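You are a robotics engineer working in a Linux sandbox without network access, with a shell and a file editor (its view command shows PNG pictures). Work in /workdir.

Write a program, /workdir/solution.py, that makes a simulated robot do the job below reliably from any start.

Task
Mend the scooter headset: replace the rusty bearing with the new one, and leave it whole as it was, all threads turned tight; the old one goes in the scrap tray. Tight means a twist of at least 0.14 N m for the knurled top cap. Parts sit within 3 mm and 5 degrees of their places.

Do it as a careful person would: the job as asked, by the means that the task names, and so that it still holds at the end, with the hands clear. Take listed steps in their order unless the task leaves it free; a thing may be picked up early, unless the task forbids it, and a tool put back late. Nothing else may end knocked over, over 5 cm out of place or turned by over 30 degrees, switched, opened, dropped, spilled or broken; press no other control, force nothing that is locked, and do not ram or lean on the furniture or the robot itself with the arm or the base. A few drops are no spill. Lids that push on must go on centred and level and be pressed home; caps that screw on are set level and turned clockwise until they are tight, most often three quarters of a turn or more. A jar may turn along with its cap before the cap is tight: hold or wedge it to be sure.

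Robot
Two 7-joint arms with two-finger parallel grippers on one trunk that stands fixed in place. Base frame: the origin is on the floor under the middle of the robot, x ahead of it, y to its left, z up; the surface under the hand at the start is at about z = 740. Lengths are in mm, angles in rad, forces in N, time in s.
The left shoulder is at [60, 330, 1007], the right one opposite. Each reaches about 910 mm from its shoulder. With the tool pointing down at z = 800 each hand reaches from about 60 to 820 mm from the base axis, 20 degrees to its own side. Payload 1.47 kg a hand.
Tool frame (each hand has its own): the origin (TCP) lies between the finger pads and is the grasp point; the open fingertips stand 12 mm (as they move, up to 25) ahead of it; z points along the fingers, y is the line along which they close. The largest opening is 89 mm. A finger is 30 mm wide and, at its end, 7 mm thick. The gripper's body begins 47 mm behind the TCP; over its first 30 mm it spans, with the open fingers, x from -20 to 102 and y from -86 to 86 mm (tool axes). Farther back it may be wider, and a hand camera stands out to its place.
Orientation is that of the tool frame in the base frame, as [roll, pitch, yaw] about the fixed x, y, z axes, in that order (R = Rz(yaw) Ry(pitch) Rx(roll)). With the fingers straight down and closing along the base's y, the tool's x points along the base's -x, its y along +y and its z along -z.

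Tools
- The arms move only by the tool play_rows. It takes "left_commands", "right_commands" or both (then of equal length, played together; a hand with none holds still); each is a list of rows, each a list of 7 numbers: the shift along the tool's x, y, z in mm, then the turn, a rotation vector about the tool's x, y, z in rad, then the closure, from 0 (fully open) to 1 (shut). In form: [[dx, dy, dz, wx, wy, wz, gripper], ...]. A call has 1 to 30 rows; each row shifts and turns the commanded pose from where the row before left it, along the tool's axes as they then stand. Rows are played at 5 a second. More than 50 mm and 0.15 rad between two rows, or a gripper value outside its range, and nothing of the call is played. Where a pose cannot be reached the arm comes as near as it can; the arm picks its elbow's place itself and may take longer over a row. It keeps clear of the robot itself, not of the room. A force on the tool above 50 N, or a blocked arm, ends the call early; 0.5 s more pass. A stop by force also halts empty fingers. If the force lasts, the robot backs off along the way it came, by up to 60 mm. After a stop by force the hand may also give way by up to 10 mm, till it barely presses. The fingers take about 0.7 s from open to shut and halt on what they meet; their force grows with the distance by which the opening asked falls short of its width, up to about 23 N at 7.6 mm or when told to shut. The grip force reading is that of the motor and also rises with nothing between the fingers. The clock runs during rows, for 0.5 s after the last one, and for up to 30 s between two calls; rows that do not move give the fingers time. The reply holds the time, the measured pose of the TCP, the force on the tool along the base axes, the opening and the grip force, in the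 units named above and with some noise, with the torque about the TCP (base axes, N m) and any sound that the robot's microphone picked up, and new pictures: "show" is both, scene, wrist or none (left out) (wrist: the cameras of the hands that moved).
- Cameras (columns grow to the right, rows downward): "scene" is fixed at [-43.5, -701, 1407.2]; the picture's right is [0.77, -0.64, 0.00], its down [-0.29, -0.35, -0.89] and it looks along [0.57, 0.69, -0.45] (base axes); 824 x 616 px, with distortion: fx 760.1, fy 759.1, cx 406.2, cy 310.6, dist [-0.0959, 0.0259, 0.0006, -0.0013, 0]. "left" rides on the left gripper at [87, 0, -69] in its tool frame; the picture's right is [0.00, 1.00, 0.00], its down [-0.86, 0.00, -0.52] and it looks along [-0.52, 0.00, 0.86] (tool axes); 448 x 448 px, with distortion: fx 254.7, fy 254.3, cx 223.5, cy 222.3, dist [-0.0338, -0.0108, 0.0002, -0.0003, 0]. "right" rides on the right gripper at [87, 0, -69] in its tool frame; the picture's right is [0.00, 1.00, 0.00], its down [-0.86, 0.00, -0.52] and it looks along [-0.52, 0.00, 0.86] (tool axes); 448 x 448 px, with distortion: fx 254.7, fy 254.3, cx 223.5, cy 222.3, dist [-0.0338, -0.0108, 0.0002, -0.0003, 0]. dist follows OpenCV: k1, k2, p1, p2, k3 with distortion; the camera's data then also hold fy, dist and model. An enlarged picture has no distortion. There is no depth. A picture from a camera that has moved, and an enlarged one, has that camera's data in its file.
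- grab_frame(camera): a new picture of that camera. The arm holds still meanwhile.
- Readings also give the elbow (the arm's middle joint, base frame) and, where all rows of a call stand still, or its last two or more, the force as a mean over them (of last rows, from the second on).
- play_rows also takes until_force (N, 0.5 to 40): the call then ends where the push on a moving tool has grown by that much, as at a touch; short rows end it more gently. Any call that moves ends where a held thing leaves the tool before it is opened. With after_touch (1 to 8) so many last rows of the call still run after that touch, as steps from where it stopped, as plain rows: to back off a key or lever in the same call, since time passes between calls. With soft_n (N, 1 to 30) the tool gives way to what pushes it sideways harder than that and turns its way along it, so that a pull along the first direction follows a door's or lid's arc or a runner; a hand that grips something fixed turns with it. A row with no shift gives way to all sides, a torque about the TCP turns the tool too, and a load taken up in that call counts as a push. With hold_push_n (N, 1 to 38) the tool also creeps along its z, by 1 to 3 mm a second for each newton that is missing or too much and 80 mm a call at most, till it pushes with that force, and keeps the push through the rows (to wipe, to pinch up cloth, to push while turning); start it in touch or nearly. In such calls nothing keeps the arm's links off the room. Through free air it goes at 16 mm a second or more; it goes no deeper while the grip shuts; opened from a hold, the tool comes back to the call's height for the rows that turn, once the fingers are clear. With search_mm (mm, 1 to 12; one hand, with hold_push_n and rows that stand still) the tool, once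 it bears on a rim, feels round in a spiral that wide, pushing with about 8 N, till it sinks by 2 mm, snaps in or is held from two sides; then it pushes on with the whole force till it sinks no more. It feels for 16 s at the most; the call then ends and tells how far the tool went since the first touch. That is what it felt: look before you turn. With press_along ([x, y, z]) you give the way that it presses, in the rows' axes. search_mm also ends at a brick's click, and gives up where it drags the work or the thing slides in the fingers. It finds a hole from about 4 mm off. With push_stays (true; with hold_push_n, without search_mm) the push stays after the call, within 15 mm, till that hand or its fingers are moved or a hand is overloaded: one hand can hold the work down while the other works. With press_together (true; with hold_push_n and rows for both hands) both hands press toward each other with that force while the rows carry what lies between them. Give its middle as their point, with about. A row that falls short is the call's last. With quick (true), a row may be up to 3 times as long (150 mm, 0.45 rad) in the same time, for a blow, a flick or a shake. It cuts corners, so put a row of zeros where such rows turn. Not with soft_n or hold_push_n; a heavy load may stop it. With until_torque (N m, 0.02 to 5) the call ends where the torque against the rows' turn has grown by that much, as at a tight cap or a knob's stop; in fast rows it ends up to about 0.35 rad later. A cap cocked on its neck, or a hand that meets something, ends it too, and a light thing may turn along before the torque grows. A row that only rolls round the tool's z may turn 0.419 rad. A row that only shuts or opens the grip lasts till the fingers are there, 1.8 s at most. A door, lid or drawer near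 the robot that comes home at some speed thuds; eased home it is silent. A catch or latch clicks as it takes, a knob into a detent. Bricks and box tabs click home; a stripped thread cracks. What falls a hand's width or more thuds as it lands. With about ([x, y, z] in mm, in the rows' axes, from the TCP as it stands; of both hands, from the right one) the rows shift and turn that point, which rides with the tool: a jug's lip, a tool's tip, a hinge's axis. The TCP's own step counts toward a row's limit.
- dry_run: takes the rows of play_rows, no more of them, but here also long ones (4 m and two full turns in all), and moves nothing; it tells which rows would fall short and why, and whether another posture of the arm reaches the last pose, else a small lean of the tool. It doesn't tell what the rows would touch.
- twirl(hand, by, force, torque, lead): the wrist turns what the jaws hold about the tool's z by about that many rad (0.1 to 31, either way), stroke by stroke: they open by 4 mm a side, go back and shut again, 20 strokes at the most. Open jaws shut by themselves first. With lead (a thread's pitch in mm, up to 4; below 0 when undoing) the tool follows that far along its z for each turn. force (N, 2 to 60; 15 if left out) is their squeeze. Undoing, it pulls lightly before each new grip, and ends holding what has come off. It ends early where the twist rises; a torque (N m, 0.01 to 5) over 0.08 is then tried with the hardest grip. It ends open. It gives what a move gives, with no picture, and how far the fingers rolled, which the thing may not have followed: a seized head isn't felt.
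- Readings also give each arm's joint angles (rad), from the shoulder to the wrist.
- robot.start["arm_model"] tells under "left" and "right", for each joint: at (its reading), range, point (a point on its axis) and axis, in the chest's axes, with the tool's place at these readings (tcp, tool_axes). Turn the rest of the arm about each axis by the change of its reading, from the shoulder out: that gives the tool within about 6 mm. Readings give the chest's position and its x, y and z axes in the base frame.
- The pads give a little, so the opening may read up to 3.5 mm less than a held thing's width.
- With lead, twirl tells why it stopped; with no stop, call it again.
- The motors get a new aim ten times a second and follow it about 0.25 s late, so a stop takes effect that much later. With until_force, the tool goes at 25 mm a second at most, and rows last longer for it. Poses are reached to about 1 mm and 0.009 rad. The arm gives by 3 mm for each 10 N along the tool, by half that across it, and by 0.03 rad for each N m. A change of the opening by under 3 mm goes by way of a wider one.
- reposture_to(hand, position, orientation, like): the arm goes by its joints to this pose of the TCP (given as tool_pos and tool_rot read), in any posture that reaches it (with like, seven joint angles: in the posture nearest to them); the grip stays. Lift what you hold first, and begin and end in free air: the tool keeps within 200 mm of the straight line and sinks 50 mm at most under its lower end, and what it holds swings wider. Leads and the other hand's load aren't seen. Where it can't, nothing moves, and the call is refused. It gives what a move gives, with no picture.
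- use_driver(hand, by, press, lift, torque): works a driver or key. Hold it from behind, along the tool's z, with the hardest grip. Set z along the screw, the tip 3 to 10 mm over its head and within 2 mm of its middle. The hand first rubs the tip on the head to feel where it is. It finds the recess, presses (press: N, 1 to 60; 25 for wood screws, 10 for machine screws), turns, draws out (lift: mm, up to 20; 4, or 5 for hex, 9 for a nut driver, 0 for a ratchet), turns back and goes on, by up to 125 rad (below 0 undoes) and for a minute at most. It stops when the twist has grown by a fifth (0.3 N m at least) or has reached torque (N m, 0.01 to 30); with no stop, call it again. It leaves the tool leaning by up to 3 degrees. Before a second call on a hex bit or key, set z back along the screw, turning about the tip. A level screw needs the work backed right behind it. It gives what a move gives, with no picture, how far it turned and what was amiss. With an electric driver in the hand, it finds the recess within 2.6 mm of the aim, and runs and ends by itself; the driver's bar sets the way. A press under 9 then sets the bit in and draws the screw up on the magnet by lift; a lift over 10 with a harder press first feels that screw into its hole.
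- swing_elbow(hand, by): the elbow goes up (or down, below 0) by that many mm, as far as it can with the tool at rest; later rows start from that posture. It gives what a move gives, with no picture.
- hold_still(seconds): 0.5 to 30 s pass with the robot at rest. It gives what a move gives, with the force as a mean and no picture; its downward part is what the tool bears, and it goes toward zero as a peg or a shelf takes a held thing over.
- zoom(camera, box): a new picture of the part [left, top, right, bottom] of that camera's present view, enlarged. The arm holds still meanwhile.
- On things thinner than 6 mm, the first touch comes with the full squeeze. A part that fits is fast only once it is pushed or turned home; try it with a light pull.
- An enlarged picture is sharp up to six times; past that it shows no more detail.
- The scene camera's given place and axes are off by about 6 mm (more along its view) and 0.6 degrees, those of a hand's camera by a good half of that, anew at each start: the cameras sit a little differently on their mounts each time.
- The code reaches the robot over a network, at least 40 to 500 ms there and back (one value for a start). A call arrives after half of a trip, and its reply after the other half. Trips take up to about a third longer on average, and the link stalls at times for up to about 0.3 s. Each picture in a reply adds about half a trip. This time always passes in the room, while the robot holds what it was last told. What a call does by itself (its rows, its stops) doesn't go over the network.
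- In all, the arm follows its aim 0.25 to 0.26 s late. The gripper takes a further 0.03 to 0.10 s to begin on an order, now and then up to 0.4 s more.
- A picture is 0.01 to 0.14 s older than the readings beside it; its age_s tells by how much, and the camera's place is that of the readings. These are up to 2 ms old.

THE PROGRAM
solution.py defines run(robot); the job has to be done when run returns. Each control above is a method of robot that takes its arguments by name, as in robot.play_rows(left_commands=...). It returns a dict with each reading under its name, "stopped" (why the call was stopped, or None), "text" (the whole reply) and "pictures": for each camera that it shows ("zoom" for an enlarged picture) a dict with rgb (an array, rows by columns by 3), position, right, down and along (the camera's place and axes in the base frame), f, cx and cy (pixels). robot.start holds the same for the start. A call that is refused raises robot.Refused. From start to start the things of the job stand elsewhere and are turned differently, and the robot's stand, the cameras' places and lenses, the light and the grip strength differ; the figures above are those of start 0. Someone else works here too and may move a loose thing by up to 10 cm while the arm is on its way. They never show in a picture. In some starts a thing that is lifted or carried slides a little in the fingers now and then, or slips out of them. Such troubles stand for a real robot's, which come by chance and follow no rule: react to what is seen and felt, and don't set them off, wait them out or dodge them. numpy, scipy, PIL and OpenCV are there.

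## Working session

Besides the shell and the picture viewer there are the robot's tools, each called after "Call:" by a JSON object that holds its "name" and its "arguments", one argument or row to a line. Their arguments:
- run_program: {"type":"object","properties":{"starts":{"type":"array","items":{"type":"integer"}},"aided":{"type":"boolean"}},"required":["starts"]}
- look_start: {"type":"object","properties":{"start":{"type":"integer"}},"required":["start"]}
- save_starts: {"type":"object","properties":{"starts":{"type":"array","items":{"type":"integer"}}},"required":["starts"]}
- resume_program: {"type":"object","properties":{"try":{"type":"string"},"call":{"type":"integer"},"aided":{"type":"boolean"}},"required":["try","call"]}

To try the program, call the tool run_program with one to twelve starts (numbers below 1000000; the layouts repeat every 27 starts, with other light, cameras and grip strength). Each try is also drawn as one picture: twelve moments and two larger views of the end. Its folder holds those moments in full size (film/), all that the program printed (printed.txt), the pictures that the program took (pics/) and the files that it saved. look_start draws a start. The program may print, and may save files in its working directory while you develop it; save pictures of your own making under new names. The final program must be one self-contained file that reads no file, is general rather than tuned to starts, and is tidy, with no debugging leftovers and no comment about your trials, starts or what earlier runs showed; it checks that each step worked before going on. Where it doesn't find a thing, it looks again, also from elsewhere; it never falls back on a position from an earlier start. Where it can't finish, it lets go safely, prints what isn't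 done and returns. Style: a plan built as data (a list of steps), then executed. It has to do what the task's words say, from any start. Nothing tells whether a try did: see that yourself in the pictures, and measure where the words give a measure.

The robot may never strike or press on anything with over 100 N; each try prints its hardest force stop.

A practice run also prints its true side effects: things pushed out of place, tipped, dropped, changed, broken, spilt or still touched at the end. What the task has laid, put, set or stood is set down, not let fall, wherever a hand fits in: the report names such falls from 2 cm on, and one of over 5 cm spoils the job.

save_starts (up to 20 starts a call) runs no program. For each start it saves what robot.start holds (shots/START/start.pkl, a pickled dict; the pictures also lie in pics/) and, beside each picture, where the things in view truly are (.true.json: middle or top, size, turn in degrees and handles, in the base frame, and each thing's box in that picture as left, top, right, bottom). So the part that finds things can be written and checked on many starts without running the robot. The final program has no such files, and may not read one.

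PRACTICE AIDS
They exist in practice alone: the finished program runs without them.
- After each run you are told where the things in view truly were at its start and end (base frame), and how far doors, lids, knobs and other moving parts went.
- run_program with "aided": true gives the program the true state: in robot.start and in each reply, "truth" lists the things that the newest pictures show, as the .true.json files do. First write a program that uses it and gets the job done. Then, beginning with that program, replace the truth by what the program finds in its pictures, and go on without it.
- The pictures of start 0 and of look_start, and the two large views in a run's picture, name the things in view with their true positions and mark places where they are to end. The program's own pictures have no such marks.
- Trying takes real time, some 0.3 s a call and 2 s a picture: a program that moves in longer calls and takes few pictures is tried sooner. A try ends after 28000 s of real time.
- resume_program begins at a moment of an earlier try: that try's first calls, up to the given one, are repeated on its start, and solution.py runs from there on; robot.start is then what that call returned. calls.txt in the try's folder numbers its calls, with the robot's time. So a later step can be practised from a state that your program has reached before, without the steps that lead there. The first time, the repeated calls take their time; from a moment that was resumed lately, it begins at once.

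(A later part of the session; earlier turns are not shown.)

```bash
cd /workdir; ls; wc -l main.py dev.py; sed -n 1,420p main.py
```

```text
dev.py
geo.py
ik.py
lg.py
lib0.py
main.py
main_v1.py
mont.py
mounts.pkl
pics
proto.py
runs
scen_drop.py
shots
shots.py
solution.py
start0
summ.py
t1.py
t10.py
t2.py
t3.py
t4.py
t5.py
t6.py
t7.py
t8.py
t9.py
view
vis.py
  904 main.py
   59 dev.py
  963 total
"""Replace the rusty bearing of a scooter headset and put the headset together again.

The right hand does the work. It holds each ring by the lower corners of its pads with the tool
leaning 45 degrees, so that the fingers reach down beside the steerer and the hand's camera looks
straight down through the ring. Lengths are in mm and angles in degrees unless stated otherwise.
"""
import math
from collections import namedtuple

import cv2
import numpy as np
from scipy.optimize import least_squares
from scipy.spatial.transform import Rotation

# ---------------------------------------------------------------- the things of the job

Colour = namedtuple('Colour', 'hue spread saturation value')
ORANGE = Colour(24, 9, (0.74, 2), (0.15, 2))
YELLOW = Colour(42, 8, (0.63, 2), (0.2, 2))
VIOLET = Colour(275, 28, (0.3, 2), (0.1, 2))
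NAVY = Colour(219, 20, (0.35, 2), (0.1, 2))
GREEN = Colour(115, 42, (0.25, 2), (0.1, 2))
RED = Colour(1, 11, (0.48, 2), (0.12, 2))
RUST = Colour(20, 12, (0.2, 0.8), (0.04, 0.42))
BLACK = Colour(0, 360, (-1, 0.42), (-1, 0.28))
STEEL = Colour(0, 360, (-1, 0.26), (0.28, 2))

# seat: height of the part's top over the steerer's top when it is in place
# grip: how far under its top the fingers take it
# band: inner and outer radius of its coloured face
# edges: (radius, height over its top) of the circles seen from above
Part = namedtuple('Part', 'name width height seat grip lean colour band edges')
SPACER_EDGES = ((17.8, 0), (15.25, 0), (14.55, -0.8))
BEARING_EDGES = ((20.75, 0), (19.8, 0), (17.7, 0), (16.55, 0))
CAP = Part('top cap', 38, 26, 15, 9.5, 20, STEEL, (0, 17), ((17.2, 0), (18.7, -1.2)))
CLAMP = Part('bar clamp', 40, 40, 1, 20, 45, ORANGE, (15, 20), ((20.25, 0), (15.55, 0)))
PURPLE = Part('purple spacer', 35.4, 9.7, -39, 7.9, 45, VIOLET, (14.7, 17.7), SPACER_EDGES)
GOLD = Part('gold spacer', 35.4, 9.7, -48.7, 7.9, 45, YELLOW, (14.7, 17.7), SPACER_EDGES)
COVER = Part('dust cover', 48, 10.6, -58.4, 9.2, 45, BLACK, (16, 23.5), ((24.2, -4), (14.6, -1)))
BLUE = Part('centring ring', 37, 9, -65, 5, 45, NAVY, (14.7, 18.5), ((18.55, 0), (14.7, 0)))
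OLD = Part('rusty bearing', 41.5, 9, -71, 4.8, 45, RUST, (16.6, 20.7), BEARING_EDGES)
NEW = Part('new bearing', 41.5, 9, -71, 5.3, 45, GREEN, (17.7, 19.8), BEARING_EDGES)
RING = PURPLE
STEERER_EDGES = ((5.6, -1), (13.05, -1), (14.3, -2.3))

THREAD_PITCH = 1.0
TIGHT = 0.14                      # N m
BOARD_DROP = 305                  # the board lies this far under the steerer's top
TRAY_SIZE, TRAY_RIM, TRAY_FLOOR = (100, 130), 25, 4
# The scooter as rounded bars: two ends (to its side, to its rear), radius, top over the board.
SCOOTER = (((0, 0), (0, 0), 26, 320), ((0, -45), (0, 45), 26, 115), ((0, 20), (0, 110), 22, 210),
           ((-28, 95), (-28, 380), 24, 110), ((28, 95), (28, 380), 24, 110),
           ((0, 380), (0, 480), 28, 160))

# ---------------------------------------------------------------- the robot

SHOULDER = np.array([60.0, -330.0, 1007.0])
WRIST_BACK = 247                  # from the TCP back to the wrist
EASY_POSTURE = [0.5, 0.1, 0.0, 1.7, 0.8, 1.25, -1.55]
LEFT_REST = dict(position=[261, 220, 1384], orientation=[math.pi, 0, math.pi],
                 like=[0.5, -0.1, 0, 0.7, 0, 2.54, -2.64])
LOOKOUTS = ((400, -150, 1200), (510, -140, 1180), (400, 0, 1200), (480, -300, 1200))
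STROKE = 120                      # turn of the cap with one grip
PLAY = 18                         # the fingers open this much wider than a part

UP = np.array([0.0, 0.0, 1.0])


class Mishap(Exception):
    """A step did not go as meant; it may be tried again."""


class Dropped(Mishap):
    """The held part has left the fingers."""

    def __init__(self, part):
        super().__init__(f'the {part.name} slipped out of the fingers')
        self.part = part


def unit(heading):
    angle = np.radians(heading)
    return np.stack([np.cos(angle), np.sin(angle), 0 * angle], -1)


def bearing_of(vector):
    return math.degrees(math.atan2(vector[1], vector[0]))


def wrap(angle):
    return (angle + 180) % 360 - 180


def at_height(point, z):
    return np.array([point[0], point[1], z], float)


def apart(a, b):
    return math.hypot(a[0] - b[0], a[1] - b[1])


AROUND = unit(np.arange(0, 360, 5.0))


# ---------------------------------------------------------------- seeing

class View:
    """A picture with its camera, corrected by how the camera really sits on its mount."""

    def __init__(self, picture, mount=np.zeros(6)):
        self.picture = picture
        self.rgb = np.asarray(picture['rgb'], np.float32) / 255
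        self.focal = np.array([picture['f'], picture.get('fy', picture['f'])])
        self.middle = np.array([picture['cx'], picture['cy']])
        self.distortion = np.array(picture.get('dist', np.zeros(5)), float)
        self.given_axes = np.array([picture['right'], picture['down'], picture['along']], float).T
        self.given_position = np.array(picture['position'], float)
        self.position = self.given_position + self.given_axes @ mount[:3]
        self.axes = self.given_axes @ Rotation.from_rotvec(mount[3:]).as_matrix()

    def pixels(self, points):
        local = (points - self.position) @ self.axes
        flat = np.clip(local[..., :2] / np.maximum(local[..., 2:], 1), -1.3, 1.3)
        x, y = flat[..., 0], flat[..., 1]
        k1, k2, p1, p2 = self.distortion[:4]
        r2 = x * x + y * y
        gain = 1 + k1 * r2 + k2 * r2 * r2
        bent = np.stack([x * gain + 2 * p1 * x * y + p2 * (r2 + 2 * x * x),
                         y * gain + 2 * p2 * x * y + p1 * (r2 + 2 * y * y)], -1)
        return bent * self.focal + self.middle

    def ray(self, pixel):
        flat = ((np.array(pixel) - self.middle) / self.focal).reshape(1, 1, 2)
        way = self.axes @ np.append(cv2.undistortPoints(flat, np.eye(3), self.distortion), 1)
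        return way / np.linalg.norm(way)

    def sample(self, image, points):
        pixels = self.pixels(points).astype(np.float32)
        values = cv2.remap(image, pixels.reshape(-1, pixels.shape[-2], 2), None, cv2.INTER_LINEAR)
        return values.reshape(pixels.shape[:-1] + image.shape[2:])

    def likeness(self, colour):
        """How much each pixel has that colour, from 0 to 1."""
        hue, saturation, value = cv2.split(cv2.cvtColor(cv2.blur(self.rgb, (2, 2)), cv2.COLOR_RGB2HSV))
        like = np.clip((colour.spread - np.abs(wrap(hue - colour.hue))) / 5 + 0.5, 0, 1)
        for channel, (low, high) in ((saturation, colour.saturation), (value, colour.value)):
            like *= np.clip(np.minimum(channel - low, high - channel) / 0.08 + 0.5, 0, 1)
        return like

    def ground_plan(self, colour, middle, reach):
        """The likeness laid out on the level plane through middle, 1 mm a cell; and the cells' places."""
        steps = np.arange(-reach, reach + 1.0)
        places = middle + np.stack(np.meshgrid(steps, steps, [0.0]), -1)[:, :, 0]
        return self.sample(self.likeness(colour), places), places

    def contrast(self, centres, radii, half):
        """The step in colour across level circles, in every direction."""
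        inner, outer = (self.sample(self.rgb, centres[..., None, :] + r[..., None, None] * AROUND)
                        for r in (radii - half, radii + half))
        return np.linalg.norm(np.sqrt(outer) - np.sqrt(inner), axis=-1)


def spot_ring(view, part, guess, reach):
    """The place within reach of guess that looks most like the part from above, and its score."""
    plan, places = view.ground_plan(part.colour, guess, reach + 32)
    radius = np.hypot(*np.mgrid[-32:33, -32:33])
    face = (radius >= part.band[0]) & (radius <= part.band[1])
    outside = (radius > part.width / 2 + 3) & (radius < part.width / 2 + 7)
    bore = radius < part.band[0] - 4
    kernel = face / face.sum() - outside / outside.sum() - bore / max(bore.sum(), 1)
    score = cv2.filter2D(plan, -1, kernel.astype(np.float32))[32:-32, 32:-32]
    best = np.unravel_index(np.argmax(score), score.shape)
    return places[32:-32, 32:-32][best], float(score[best])


def fit_circles(view, guess, edges, span, depth):
    """The top centre of a level part with these edges, and the share of them that is seen.

    It is sought within span of guess sideways and within depth along the line of sight.
    """
    steps = np.arange(-span, span + 0.01, 0.5)
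    sight = (guess - view.position) / (guess - view.position)[2]
    grid = guess + np.stack(np.meshgrid(steps, steps, [0.0]), -1).reshape(-1, 3)
    grid = (grid[:, None] + np.arange(-depth, depth + 0.01, 2.0)[:, None] * sight).reshape(-1, 3)
    score = sum(np.minimum(view.contrast(grid + height * UP, np.array(radius), 0.4), 0.15).mean(-1)
                for radius, height in edges)
    centre = grid[np.argmax(score)]
    radii, heights = np.repeat(np.array(edges, float), len(AROUND), axis=0).T

    def misses(top):
        hits = view.position + rays * ((top[2] + heights - view.position[2]) / rays[:, 2])[:, None]
        return np.linalg.norm(hits[:, :2] - top[:2], axis=1) - radii

    for window in (0.7, 0.5):
        offsets = np.arange(-window, window + 0.01, 0.05)
        profile = np.hstack([view.contrast(centre + height * UP, radius + offsets, 0.3)
                             for radius, height in edges])
        peak = profile.max(0)
        crest = np.maximum(profile - 0.7 * peak, 0) + 1e-9
        found = radii + offsets @ crest / crest.sum(0)
        rays = centre + heights[:, None] * UP + found[:, None] * np.tile(AROUND, (len(edges), 1)) - view.position
        weights = np.clip(peak / 0.1, 0, 1) * (peak > np.maximum(profile[0], profile[-1]))
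        centre = least_squares(lambda top: np.append(weights * misses(top), (top[2] - guess[2]) / (3 * depth + 0.1)),
                               centre, loss='soft_l1', f_scale=0.08).x
    return centre, float(np.mean((weights > 0.4) & (np.abs(misses(centre)) < 0.25)))


def solve_mount(views, centres):
    """The camera's seat that makes one fixed point of its sightings; the point; the worst miss."""
    seen = [(centre - view.position) @ view.axes for view, centre in zip(views, centres)]

    def misses(x):
        turn = Rotation.from_rotvec(x[3:6]).as_matrix()
        rows = [x[:3] / 3, x[3:6] / 0.004]
        for view, local in zip(views, seen):
            miss = ((x[6:] - view.given_position) @ view.given_axes - x[:3]) @ turn - local
            sight = local / np.linalg.norm(local)
            rows.append((miss - 0.85 * sight * (miss @ sight)) / 0.15)
        return np.concatenate(rows)

    answer = least_squares(misses, np.append(np.zeros(6), centres[0]), x_scale='jac')
    return answer.x[:6], answer.x[6:], 0.15 * np.abs(answer.fun[6:]).max()


def clamp_ray(view):
    """The line of sight to the largest orange patch, or None."""
    count, _, stats, middles = cv2.connectedComponentsWithStats((view.likeness(ORANGE) > 0.5).astype(np.uint8))
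    if count < 2 or stats[1:, cv2.CC_STAT_AREA].max() < 60:
        return None
    return view.position, view.ray(middles[1 + np.argmax(stats[1:, cv2.CC_STAT_AREA])])


def crossing(first, second):
    """Where two lines come nearest, and how near."""
    (a, u), (b, v) = first, second
    s, t = np.linalg.lstsq(np.stack([u, -v], 1), b - a, rcond=None)[0]
    return (a + s * u + b + t * v) / 2, np.linalg.norm(a + s * u - b - t * v)


def lug_heading(view, top):
    """The way in which the clamp's two lugs point."""
    ways = unit(np.arange(0, 360, 0.25))
    points = top - 3 * UP + np.linspace(25, 30, 6)[:, None, None] * ways
    orange = (view.sample(view.likeness(ORANGE._replace(spread=13, saturation=(0.62, 2))), points) > 0.5).mean(0) > 0.5
    rough = bearing_of(orange @ ways)
    turns = wrap(np.arange(0, 360, 0.25) - rough)
    turns = turns[orange & (np.abs(turns) < 35)]
    if len(turns) < 60 or not 28 < np.ptp(turns) < 55:
        raise Mishap("the clamp's lugs are not to be seen")
    return wrap(rough + (turns.min() + turns.max()) / 2)


def tray_corners(view, guess, reach):
    """The corners of the tray's rim, or None unless its whole outline is seen."""
    plan, places = view.ground_plan(RED, guess, reach)
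    mask = cv2.morphologyEx((plan > 0.5).astype(np.uint8), cv2.MORPH_OPEN, np.ones((3, 3)))
    count, labels, stats, _ = cv2.connectedComponentsWithStats(mask)
    large = [label for label in range(1, count) if stats[label, cv2.CC_STAT_AREA] > 400]
    if not large:
        return None
    box = cv2.minAreaRect(places[np.isin(labels, large)][:, :2].astype(np.float32))
    if np.abs(np.sort(box[1]) - TRAY_SIZE).max() > 16:
        return None
    return np.array([at_height(corner, guess[2]) for corner in cv2.boxPoints(box)])


# ---------------------------------------------------------------- moving

def fingertip(opening):
    """How far the fingertips stand ahead of the TCP; they swing on links as they close."""
    return math.sqrt(55 ** 2 - (opening / 2 - 9) ** 2) - 29.94


def pinch(part):
    """The point of the pads that takes the part, in the tool's frame."""
    return np.array([-15.0 if part.lean > 30 else -12.0, 0.0, fingertip(part.width)])


def tool_pose(part, point, heading):
    """The pose that has the pinch at point, with the fingers leaning toward heading."""
    axes = Rotation.from_euler('ZY', [heading, -part.lean], degrees=True).as_matrix() @ np.diag([1.0, -1.0, -1.0])
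    return point - axes @ pinch(part), axes


def hand_outline(opening):
    """Balls (x, y, z, radius) in the tool's frame that cover the fingers, the body and the wrist."""
    half, tip = opening / 2, fingertip(opening)
    one_side = [(-12, half + 4, tip - 4, 5), (0, half + 4, tip - 4, 5), (12, half + 4, tip - 4, 5),
                (-8, half + 9, tip - 25, 9), (0, half + 16, -30, 18), (10, 55, -62, 30)]
    return np.array(one_side + [(x, -y, z, r) for x, y, z, r in one_side]
                    + [(80, 0, -75, 40), (0, 0, -120, 45), (0, 0, -180, 45), (0, 0, -WRIST_BACK, 60)])


def clearance(balls, bars):
    """The least room between balls that come straight down to their places and bars (a, b, radius, top)."""
    room = 100.0
    for a, b, radius, top in bars:
        along = (b - a)[:2]
        offsets = balls[:, :2] - a[:2]
        nearest = np.clip(offsets @ along / (along @ along + 1e-9), 0, 1)[:, None] * along
        sideways = np.maximum(np.linalg.norm(offsets - nearest, axis=1) - radius, 0)
        room = min(room, (np.hypot(sideways, np.maximum(balls[:, 2] - top, 0)) - balls[:, 3]).min())
    return room


class Hand:
    """The right hand with its camera."""

    def __init__(self, robot):
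        self.robot = robot
        self.state = robot.start
        self.closure = 0.0
        self.load = None
        self.mount = np.zeros(6)
        self.lens = View(robot.start['pictures']['right'])
        self.eye = (self.lens.position - self.position) @ self.axes
        self.eye_axes = self.axes.T @ self.lens.axes

    @property
    def position(self):
        return np.array(self.state['right_tool_pos'], float)

    @property
    def axes(self):
        return Rotation.from_euler('xyz', self.state['right_tool_rot']).as_matrix()

    @property
    def heading(self):
        return bearing_of(self.axes[:, 1]) + 90

    @property
    def force(self):
        return np.array(self.state.get('right_mean force', self.state['right_ft_force']), float)

    @property
    def twist(self):
        return self.state['right_wrist_torque'][2]

    @property
    def opening(self):
        return self.state['right_grip_width']

    @property
    def wound_up(self):
        return abs(self.state['right_joint angles'][2]) > 0.7

    def point(self, part):
        return self.position + self.axes @ pinch(part)

    def rows_through(self, poses, step):
        rows, (position, axes) = [], (self.position, self.axes)
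        for next_position, next_axes in poses:
            shift, turn = next_position - position, Rotation.from_matrix(axes.T @ next_axes).as_rotvec()
            count = max(1, math.ceil(max(np.linalg.norm(shift) / step, np.linalg.norm(turn) / 0.14)))
            for i in range(count):
                now = axes @ Rotation.from_rotvec(turn * i / count).as_matrix()
                rows.append([*(shift @ now / count).tolist(), *(turn / count).tolist(), self.closure])
            position, axes = next_position, next_axes
        return rows

    def still(self, count):
        return [[0, 0, 0, 0, 0, 0, self.closure]] * count

    def play(self, rows, **limit):
        """Plays the rows and tells why they stopped, if they did."""
        for first in range(0, len(rows), 30):
            self.state = self.robot.play_rows(right_commands=rows[first:first + 30], **limit)
            stopped = self.state['stopped']
            if self.load and (self.opening < self.load.width - 8 or 'left the tool' in (stopped or '')):
                part, self.load = self.load, None
                raise Dropped(part)
            if stopped:
                return stopped
        return None

    def move(self, *poses, step=40, **limit):
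        """Goes through the poses and comes to rest; True if the limit on force or twist ended that."""
        stopped = self.play(self.rows_through(poses, step) + self.still(2), **limit)
        if stopped and 'left the tool' in stopped:
            return self.move(*poses, step=step, **limit)
        if stopped:
            self.play(self.still(2))
            if not limit or 'asked' not in stopped:
                raise Mishap(f'the arm was stopped ({stopped})')
        elif np.linalg.norm(self.position - poses[-1][0]) > 8:
            raise Mishap('the arm fell short of its aim')
        return bool(stopped)

    def shift(self, by, **options):
        return self.move((self.position + by, self.axes), **options)

    def trim(self, pose, within=0.6):
        """Takes up the small miss with which a move ends."""
        for _ in range(3):
            if np.linalg.norm(self.position - pose[0]) > within:
                self.move((0.4 * self.position + 0.6 * pose[0], pose[1]))

    def set_opening(self, opening):
        self.load = None
        self.closure = float(np.clip(1 - opening / 89, 0, 1))
        self.play(self.still(3))

    def grasp(self, part):
        """Shuts the fingers; True if they halt at the part's width."""
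        self.set_opening(0)
        if -3.5 < self.opening - part.width < 2:
            self.load = part
        return self.load is part

    def unwind(self, pose):
        """Goes to the pose by the joints, ending in an easy posture."""
        orientation = Rotation.from_matrix(pose[1]).as_euler('xyz')
        self.state = self.robot.reposture_to(hand='right', position=pose[0].tolist(),
                                             orientation=orientation.tolist(), like=EASY_POSTURE)
        self.play(self.still(2))

    def look(self):
        return View(self.robot.grab_frame(camera='right')['pictures']['right'], self.mount)

    def look_at(self, point, size):
```

```bash
cd /workdir; sed -n 420,860p main.py
```

```text
    def look_at(self, point, size):
        """An enlarged picture that spans about size around point."""
        self.lens.position, self.lens.axes = self.position + self.axes @ self.eye, self.axes @ self.eye_axes
        edge = min(self.lens.rgb.shape[:2])
        half = np.clip(self.lens.focal[0] * size / 2 / np.linalg.norm(point - self.lens.position), edge / 12, edge / 2)
        middle = np.clip(self.lens.pixels(point), half, edge - half)
        box = [int(value) for value in (*(middle - half), *(middle + half))]
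        return View(self.robot.zoom(camera='right', box=box)['pictures']['zoom'], self.mount)


# ---------------------------------------------------------------- the job

class Job:
    def __init__(self, robot):
        self.robot = robot
        self.hand = Hand(robot)
        self.top = None           # middle of the steerer's top
        self.rear = -90           # heading from the headset to the rear wheel, and of the clamp's lugs
        self.tray = None          # corners of its rim
        self.stack = [OLD, BLUE, COVER, GOLD, PURPLE, CLAMP, CAP]
        self.lying = {}           # top centres of the loose parts, None where one is lost
        self.offset = None        # from the pinch to the held part's top centre, in the tool's frame

    # ------------------------------------------------------------ places and ways

    @property
    def board(self):
        return self.top[2] - BOARD_DROP

    @property
    def front(self):
        return wrap(self.rear + 180)

    def seat(self, part):
        return self.top + part.seat * UP

    def beside_scooter(self, side, back, height=0):
        return at_height(self.top + side * unit(self.rear - 90) + back * unit(self.rear), self.board + height)

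    def obstacles(self, but):
        bars = [(self.beside_scooter(*a), self.beside_scooter(*b), radius, self.board + top)
                for a, b, radius, top in SCOOTER]
        if self.tray is not None:
            bars += [(a, b, 1, a[2]) for a, b in zip(self.tray, np.roll(self.tray, 1, axis=0))]
        for part, top in self.lying.items():
            if part is not but and top is not None:
                bars.append((top, top, 33 if part is CLAMP else part.width / 2, top[2]))
        return bars

    def approach(self, part, top, headings=range(-90, 111, 5), play=PLAY):
        """The best heading from which to hold the part with its top at that place, and its cost."""
        bars, outline = self.obstacles(part), hand_outline(part.width + play)
        options = []
        for heading in headings:
            position, axes = tool_pose(part, top - part.grip * UP, heading)
            wrist = position - WRIST_BACK * axes[:, 2] - SHOULDER
            reach, skew = math.hypot(*wrist[:2]), wrap(heading - bearing_of(wrist))
            stretch = math.hypot(reach, wrist[2] + self.carry_height(part) - top[2] + part.grip)
            room = clearance(np.column_stack([position + outline[:, :3] @ axes.T, outline[:, 3]]), bars)
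            easy_reach = 470 if part is CAP else 330
            cost = (0.3 * abs(heading - self.front) + 3 * max(0, heading - self.front) + 1.5 * max(0, 30 - abs(skew))
                    + max(0, easy_reach - reach) + 3 * max(0, stretch - 680) + 4 * max(0, abs(skew) - 125)
                    + 6 * max(0, 12 - room) + 100 * max(0, -room))
            options.append((cost, heading))
        cost, heading = min(options)
        return heading, cost

    def free_spot(self, part):
        """Where on the board to leave the part: clear of everything and easy to reach."""
        options = []
        for back in range(-290, 470, 10):
            top = self.beside_scooter(150, back, part.height)
            disc = np.array([[*at_height(top, self.board), part.width / 2]])
            in_tray = self.tray is not None and apart(top, self.tray.mean(0)) < 80
            if not in_tray and clearance(disc, self.obstacles(part)) > (35 if part in (CAP, CLAMP) else 20):
                options.append((self.approach(part, top, [self.front])[1] + 0.05 * abs(back - 100), back))
        if not options:
            raise Mishap(f'there is no room for the {part.name}')
        return self.beside_scooter(150, min(options)[1], part.height)

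    def carry_height(self, part):
        """Height of the pinch at which the part passes over the headset."""
        over = CAP.seat if CAP in self.stack else 0
        return self.top[2] + over + 14 + max(part.height - part.grip, 12)

    def travel(self, part, point, heading):
        """Takes the pinch to point: up, over the headset if the way is long, and down."""
        hand = self.hand
        here = hand.point(part)
        short = apart(here, point) < 25 and abs(wrap(heading - hand.heading)) < 20
        height = max(here[2], point[2]) if short else max(self.carry_height(part), point[2])
        way = [(hand.position + max(height - here[2], 0) * UP, hand.axes)]
        if hand.wound_up and not short:
            free_air = tool_pose(part, self.beside_scooter(110, 40, BOARD_DROP + 75), self.front)
            hand.move(way.pop(), free_air)
            hand.unwind(free_air)
        hand.move(*way, tool_pose(part, at_height(point, height), heading), tool_pose(part, point, heading))

    def cap_heading(self, turn):
        return bearing_of(self.top - SHOULDER) + turn

    # ------------------------------------------------------------ looking round

    def rest_left_arm(self):
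        self.hand.state = self.robot.reposture_to(hand='left', **LEFT_REST)
        if np.linalg.norm(np.subtract(self.hand.state['left_tool_pos'], LEFT_REST['position'])) > 30:
            raise Mishap('the left arm is not out of the way')

    def find_headset(self):
        hand, rays = self.hand, []
        hand.unwind(tool_pose(RING, np.array(LOOKOUTS[0], float), 90))
        for lookout in LOOKOUTS:
            hand.move(tool_pose(RING, np.array(lookout, float), 90))
            ray = clamp_ray(hand.look())
            if ray is None:
                continue
            clamps = [point for point, gap in (crossing(ray, other) for other in rays) if gap < 15]
            if clamps:
                break
            rays.append(ray)
        else:
            raise Mishap('the headset is not to be seen')
        guess = clamps[0] + (CAP.seat + CLAMP.height / 2 - 5) * UP
        hand.move(tool_pose(RING, guess + 65 * UP, 90))
        view = hand.look_at(guess, 130)
        guess, score = spot_ring(view, CAP, guess, 35)
        guess, share = fit_circles(view, guess, CAP.edges, 2.5, 24)
        if score < 0.4 or share < 0.3:
            raise Mishap('the top cap is not to be seen')
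        self.top = guess - CAP.seat * UP
        self.calibrate(CAP)
        self.rear = self.clamp_heading()

    def calibrate(self, part):
        """Looks at the topmost part from all sides, to learn its place and the camera's seat."""
        hand, pictures = self.hand, []
        self.travel(RING, self.seat(part) + 30 * UP, self.front)
        for hold, heading in ((RING, self.front), (CAP, self.cap_heading(50)), (CAP, self.cap_heading(-50)),
                              (RING, self.cap_heading(-55)), (CAP, self.cap_heading(0))):
            hand.move(tool_pose(hold, self.seat(part) + (22 if hold is RING else 16) * UP, heading))
            pictures.append(hand.look_at(self.seat(part), 85).picture)
        mount, centre = hand.mount, self.seat(part)
        for span, depth in ((9, 10), (2, 4), (1, 2)):
            views = [View(picture, mount) for picture in pictures]
            fits = [fit_circles(view, centre, part.edges, span, depth) for view in views]
            mount, centre, miss = solve_mount(views, [fit[0] for fit in fits])
        if miss > 0.9 or min(fit[1] for fit in fits) < 0.25:
            raise Mishap(f'the views of the {part.name} do not agree')
        hand.mount, self.top = mount, centre - part.seat * UP

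    def clamp_heading(self):
        self.travel(RING, self.top + 40 * UP, self.front)
        return lug_heading(self.hand.look_at(self.seat(CLAMP), 90), self.seat(CLAMP))

    def overlook(self):
        """Yields wide pictures of the board from several places."""
        for side, back in ((110, 60), (130, -70), (130, 250), (20, 130), (-70, 250)):
            self.travel(RING, self.beside_scooter(side, back, BOARD_DROP + 60), self.front)
            yield self.hand.look()

    def find_tray(self):
        for view in self.overlook():
            corners = tray_corners(view, self.beside_scooter(70, 0, TRAY_RIM), 450)
            if corners is not None:
                self.tray = corners
                return
        raise Mishap('the scrap tray is not to be seen')

    def search(self, part):
        """Finds roughly where a loose part lies."""
        for view in self.overlook():
            guess, score = spot_ring(view, part, self.beside_scooter(70, 80, part.height + 4), 520)
            if score > 0.08:
                guess, score = spot_ring(self.hand.look_at(guess, 150), part, guess, 40)
                if score > 0.4:
                    self.lying[part] = guess
                    return
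        raise Mishap(f'the {part.name} is not to be seen')

    def locate(self, part):
        """Hovers over a loose part and measures its place; gives the heading from which to take it."""
        for _ in range(5):
            if self.lying.get(part) is None:
                self.search(part)
            guess = self.lying[part]
            heading = self.front if part is CLAMP else self.approach(part, guess)[0]
            self.travel(part, at_height(guess, max(guess[2] + 20, self.board + 55)), heading)
            view = self.hand.look_at(guess, 100)
            rough, score = spot_ring(view, part, guess, 25)
            if score < 0.4:
                rough, score = spot_ring(self.hand.look(), part, guess, 150)
                self.lying[part] = rough if score > 0.3 else None
                continue
            top, share = fit_circles(view, rough, part.edges, 2.5, 14)
            level = self.board + part.height
            if abs(level - top[2]) < 2.5:
                top = view.position + (top - view.position) * (level - view.position[2]) / (top - view.position)[2]
            self.lying[part] = top
            if share > 0.4 and apart(top, guess) < 8:
                return heading
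        raise Mishap(f'the {part.name} cannot be made out')

    def sight_steerer(self, view):
        top, share = fit_circles(view, self.top, STEERER_EDGES, 1.5, 0)
        if share > 0.5:
            self.top = at_height(top, self.top[2])

    def shows_on_top(self, part):
        """Whether the part's colour is seen at its seat."""
        self.travel(RING, self.top + 50 * unit(self.front + 180) + 30 * UP, self.front)
        view = self.hand.look_at((self.seat(part) + self.top) / 2, 90)
        self.sight_steerer(view)
        near_side = unit(self.rear + np.arange(-60, 61, 5.0))
        face = self.seat(part) + np.linspace(part.band[0] + 0.7, part.band[1] - 0.7, 4)[:, None, None] * near_side
        return view.sample(view.likeness(part.colour), face).mean() > 0.45

    def see_in_hand(self, part):
        """Measures how the part sits in the fingers."""
        hand = self.hand
        expected = hand.point(part) + part.grip * UP
        view = hand.look_at(expected, 85)
        top, share = fit_circles(view, expected, part.edges, 6, 8)
        if share < 0.3:
            raise Mishap(f'the {part.name} does not sit right in the fingers')
        self.offset = (top - hand.point(part)) @ hand.axes
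        return view

    def held_top(self, part):
        return self.hand.point(part) + self.hand.axes @ self.offset

    def held_pose(self, part, top, heading):
        """The pose that has the held part's top centre at top."""
        position, axes = tool_pose(part, top, heading)
        return position - axes @ self.offset, axes

    # ------------------------------------------------------------ taking and leaving parts

    def close_on(self, part, top, heading):
        """Comes down round the part with open fingers and takes hold of it."""
        hand = self.hand
        hand.set_opening(part.width + PLAY)
        for _ in range(2):
            pose = tool_pose(part, top - part.grip * UP, heading)
            if hand.move(pose, step=10, until_force=8):
                hand.shift(25 * UP)
                raise Mishap(f'something is in the way of the fingers at the {part.name}')
            hand.trim(pose)
            if hand.grasp(part):
                return
            top = top + math.copysign(0.8, hand.opening - part.width) * UP
            hand.set_opening(part.width + PLAY)
        hand.shift(25 * UP)
        raise Mishap(f'the fingers did not close on the {part.name}')

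    def pull_off(self, part):
        hand = self.hand
        heading = self.clamp_heading() + 180 if part is CLAMP else self.front
        if not self.shows_on_top(part):
            raise Mishap(f'the {part.name} is not on top of the stack')
        above = self.top + 25 * UP
        self.travel(part, above, heading)
        self.close_on(part, self.seat(part), heading)
        clear = tool_pose(part, self.top + (part.height - part.grip + 12) * UP, heading)
        for force in (8, 10, 12, 14):
            if not hand.move(clear, step=5, until_force=force):
                self.stack.remove(part)
                return
        hand.set_opening(part.width + PLAY)
        raise Mishap(f'the {part.name} sticks on the steerer')

    def pick_up(self, part):
        self.hand.set_opening(part.width + PLAY)
        heading = self.locate(part)
        self.close_on(part, self.lying[part], heading)
        del self.lying[part]
        self.hand.shift(25 * UP, step=10)

    def take(self, part):
        """Gets the part into the hand from wherever it is."""
        if self.hand.load is not part:
            if part not in self.stack:
                self.pick_up(part)
            elif part is CAP:
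                self.unscrew_cap()
            else:
                self.pull_off(part)
        self.see_in_hand(part)

    def set_down(self, part, top, heading, play=PLAY):
        """Lowers the held part till it stands, lets go and rises."""
        hand = self.hand
        self.see_in_hand(part)
        hand.move(self.held_pose(part, top + 30 * UP, heading))
        touched = hand.move(self.held_pose(part, top - 6 * UP, heading), step=3, until_force=2.5)
        if not touched or abs(self.held_top(part)[2] - top[2]) > 4:
            hand.shift(30 * UP)
            raise Mishap(f'the {part.name} did not come to stand where it should')
        self.lying[part] = at_height(self.held_top(part), top[2])
        hand.set_opening(part.width + play)
        hand.shift(45 * UP, step=15)

    def put_aside(self, part):
        self.take(part)
        top = self.free_spot(part)
        self.travel(part, top + 60 * UP, self.front)
        self.set_down(part, top, self.front)
        if spot_ring(self.hand.look_at(top, 100), part, top, 15)[1] < 0.4:
            raise Mishap(f'the {part.name} is not where it was set down')

    def scrap(self, part):
        hand = self.hand
        self.take(part)
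        for _ in range(4):
            top = at_height(self.tray.mean(0), self.board + TRAY_FLOOR + part.height)
            heading = self.approach(part, top, play=12)[0]
            self.travel(part, top + 75 * UP, heading)
            corners = tray_corners(hand.look(), self.tray.mean(0), 200)
            if corners is None:
                self.find_tray()
                continue
            self.tray = corners
            if apart(corners.mean(0), top) < 12:
                break
        else:
            raise Mishap('the scrap tray cannot be made out')
        top = at_height(self.tray.mean(0), top[2])
        self.set_down(part, top, heading, play=12)
        found, share = fit_circles(hand.look_at(top, 100), top, part.edges, 8, 4)
        if share < 0.3:
            raise Mishap(f'the {part.name} is not seen in the tray')

    def thread_on(self, part, heading):
        """Lowers the held part over the steerer, or the cap into it, till it is seated."""
        hand = self.hand
        entered = 4 if part is CAP else 5
        for _ in range(3):
            hand.move(self.held_pose(part, self.top + (part.height + 6) * UP, heading))
            view = self.see_in_hand(part)
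            if part is not CAP:
                self.sight_steerer(view)
            mouth = self.top + part.height * UP
            if part is CLAMP:
                heading = hand.heading + wrap(self.rear - lug_heading(view, self.held_top(part)))
            pose = self.held_pose(part, mouth + 3 * UP, heading)
            hand.move(pose)
            hand.trim(pose, 0.5)
            hand.move(self.held_pose(part, mouth - 9 * UP, heading), step=2, until_force=3.5)
            if self.held_top(part)[2] < mouth[2] - entered:
                break
        else:
            hand.shift(15 * UP)
            raise Mishap(f'the {part.name} does not go on')
        if part is CAP:
            return
        for force in (6, 7, 8, 9, 10, 12):
            hand.move(self.held_pose(part, self.seat(part) - 3 * UP, heading), step=4, until_force=force)
            if self.held_top(part)[2] < self.seat(part)[2] + 1.8:
                return
        raise Mishap(f'the {part.name} does not go down to its seat')

    def fit(self, part):
        hand = self.hand
        self.take(part)
        heading = self.cap_heading(STROKE / 2) if part is CAP else self.front
        self.travel(part, at_height(self.top, self.carry_height(part)), heading)
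        self.thread_on(part, heading)
        self.stack.append(part)
        if part is CAP:
            return
        hand.set_opening(part.width + PLAY)
        hand.move((hand.position + (self.top[2] + 30 - hand.point(part)[2]) * UP, hand.axes), step=20)
        if not self.shows_on_top(part):
            raise Mishap(f'the {part.name} is not seen at its seat')

    # ------------------------------------------------------------ the cap

    def arc(self, height, start, end, pitch=THREAD_PITCH):
        """Poses that turn about the steerer from one heading to another, following the thread."""
        shares = np.linspace(0, 1, math.ceil(abs(end - start) / 7.9) + 1)[1:]
        return [tool_pose(CAP, at_height(self.top, height + pitch * (end - start) / 360 * share),
                          start + (end - start) * share) for share in shares]

    def regrip_cap(self, height, heading):
        hand = self.hand
        hand.set_opening(CAP.width + PLAY)
        pose = tool_pose(CAP, at_height(self.top, height), heading)
        hand.move(*self.arc(height + 1, hand.heading, heading, 0), pose)
        hand.trim(pose, 1.2)
        if not hand.grasp(CAP):
            raise Mishap('the fingers did not close on the top cap')

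    def unscrew_cap(self):
        hand = self.hand
        start, end = self.cap_heading(-STROKE / 2), self.cap_heading(STROKE / 2)
        height = self.seat(CAP)[2] - CAP.grip
        hand.set_opening(CAP.width + PLAY)
        self.travel(CAP, self.seat(CAP) + 12 * UP, self.cap_heading(0))
        hand.move(tool_pose(CAP, at_height(self.top, height + 1), self.cap_heading(0)), step=10, until_force=8)
        for stroke in range(30):
            self.regrip_cap(height + min(stroke * THREAD_PITCH * STROKE / 360, 4.5), start)
            hand.move(*self.arc(hand.point(CAP)[2], start, end))
            if not hand.shift(20 * UP, step=2, until_force=5 + max(0, hand.force[2])):
                self.stack.remove(CAP)
                return
        hand.set_opening(CAP.width + PLAY)
        raise Mishap('the top cap does not come off')

    def tighten_cap(self):
        hand = self.hand
        start, end = self.cap_heading(STROKE / 2), self.cap_heading(-STROKE / 2)
        lowest = self.seat(CAP)[2] - CAP.grip
        height = hand.point(CAP)[2] - 0.5
        for _ in range(24):
            if hand.move(*self.arc(height, hand.heading, end), until_torque=0.12):
                break
            height = max(height - THREAD_PITCH * STROKE / 360, lowest)
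            self.regrip_cap(height, start)
        else:
            raise Mishap('the top cap does not get tight')
        self.regrip_cap(lowest, start)
        slack = hand.twist
        for _ in range(15):
            hand.move(*self.arc(lowest, hand.heading, hand.heading - 3))
            if hand.twist - slack > 2.2 * TIGHT:
                break
        twist = hand.twist - slack
        hand.set_opening(CAP.width + PLAY)
        hand.move(*self.arc(lowest + 1, hand.heading, self.cap_heading(0), 0))
        hand.shift(30 * UP)
        if twist < 1.3 * TIGHT:
            raise Mishap('the top cap is not tight')

    def check_headset(self):
        if abs(wrap(self.clamp_heading() - self.rear)) > 3.5:
            raise Mishap('the bar clamp has turned')
        top, share = fit_circles(self.hand.look_at(self.seat(CAP), 85), self.seat(CAP), CAP.edges, 3, 8)
        if share < 0.3 or top[2] > self.seat(CAP)[2] + 3:
            raise Mishap('the top cap does not sit down on the clamp')

    def recover(self, trouble):
        """Gets the hand empty and clear of the work after a mishap."""
```

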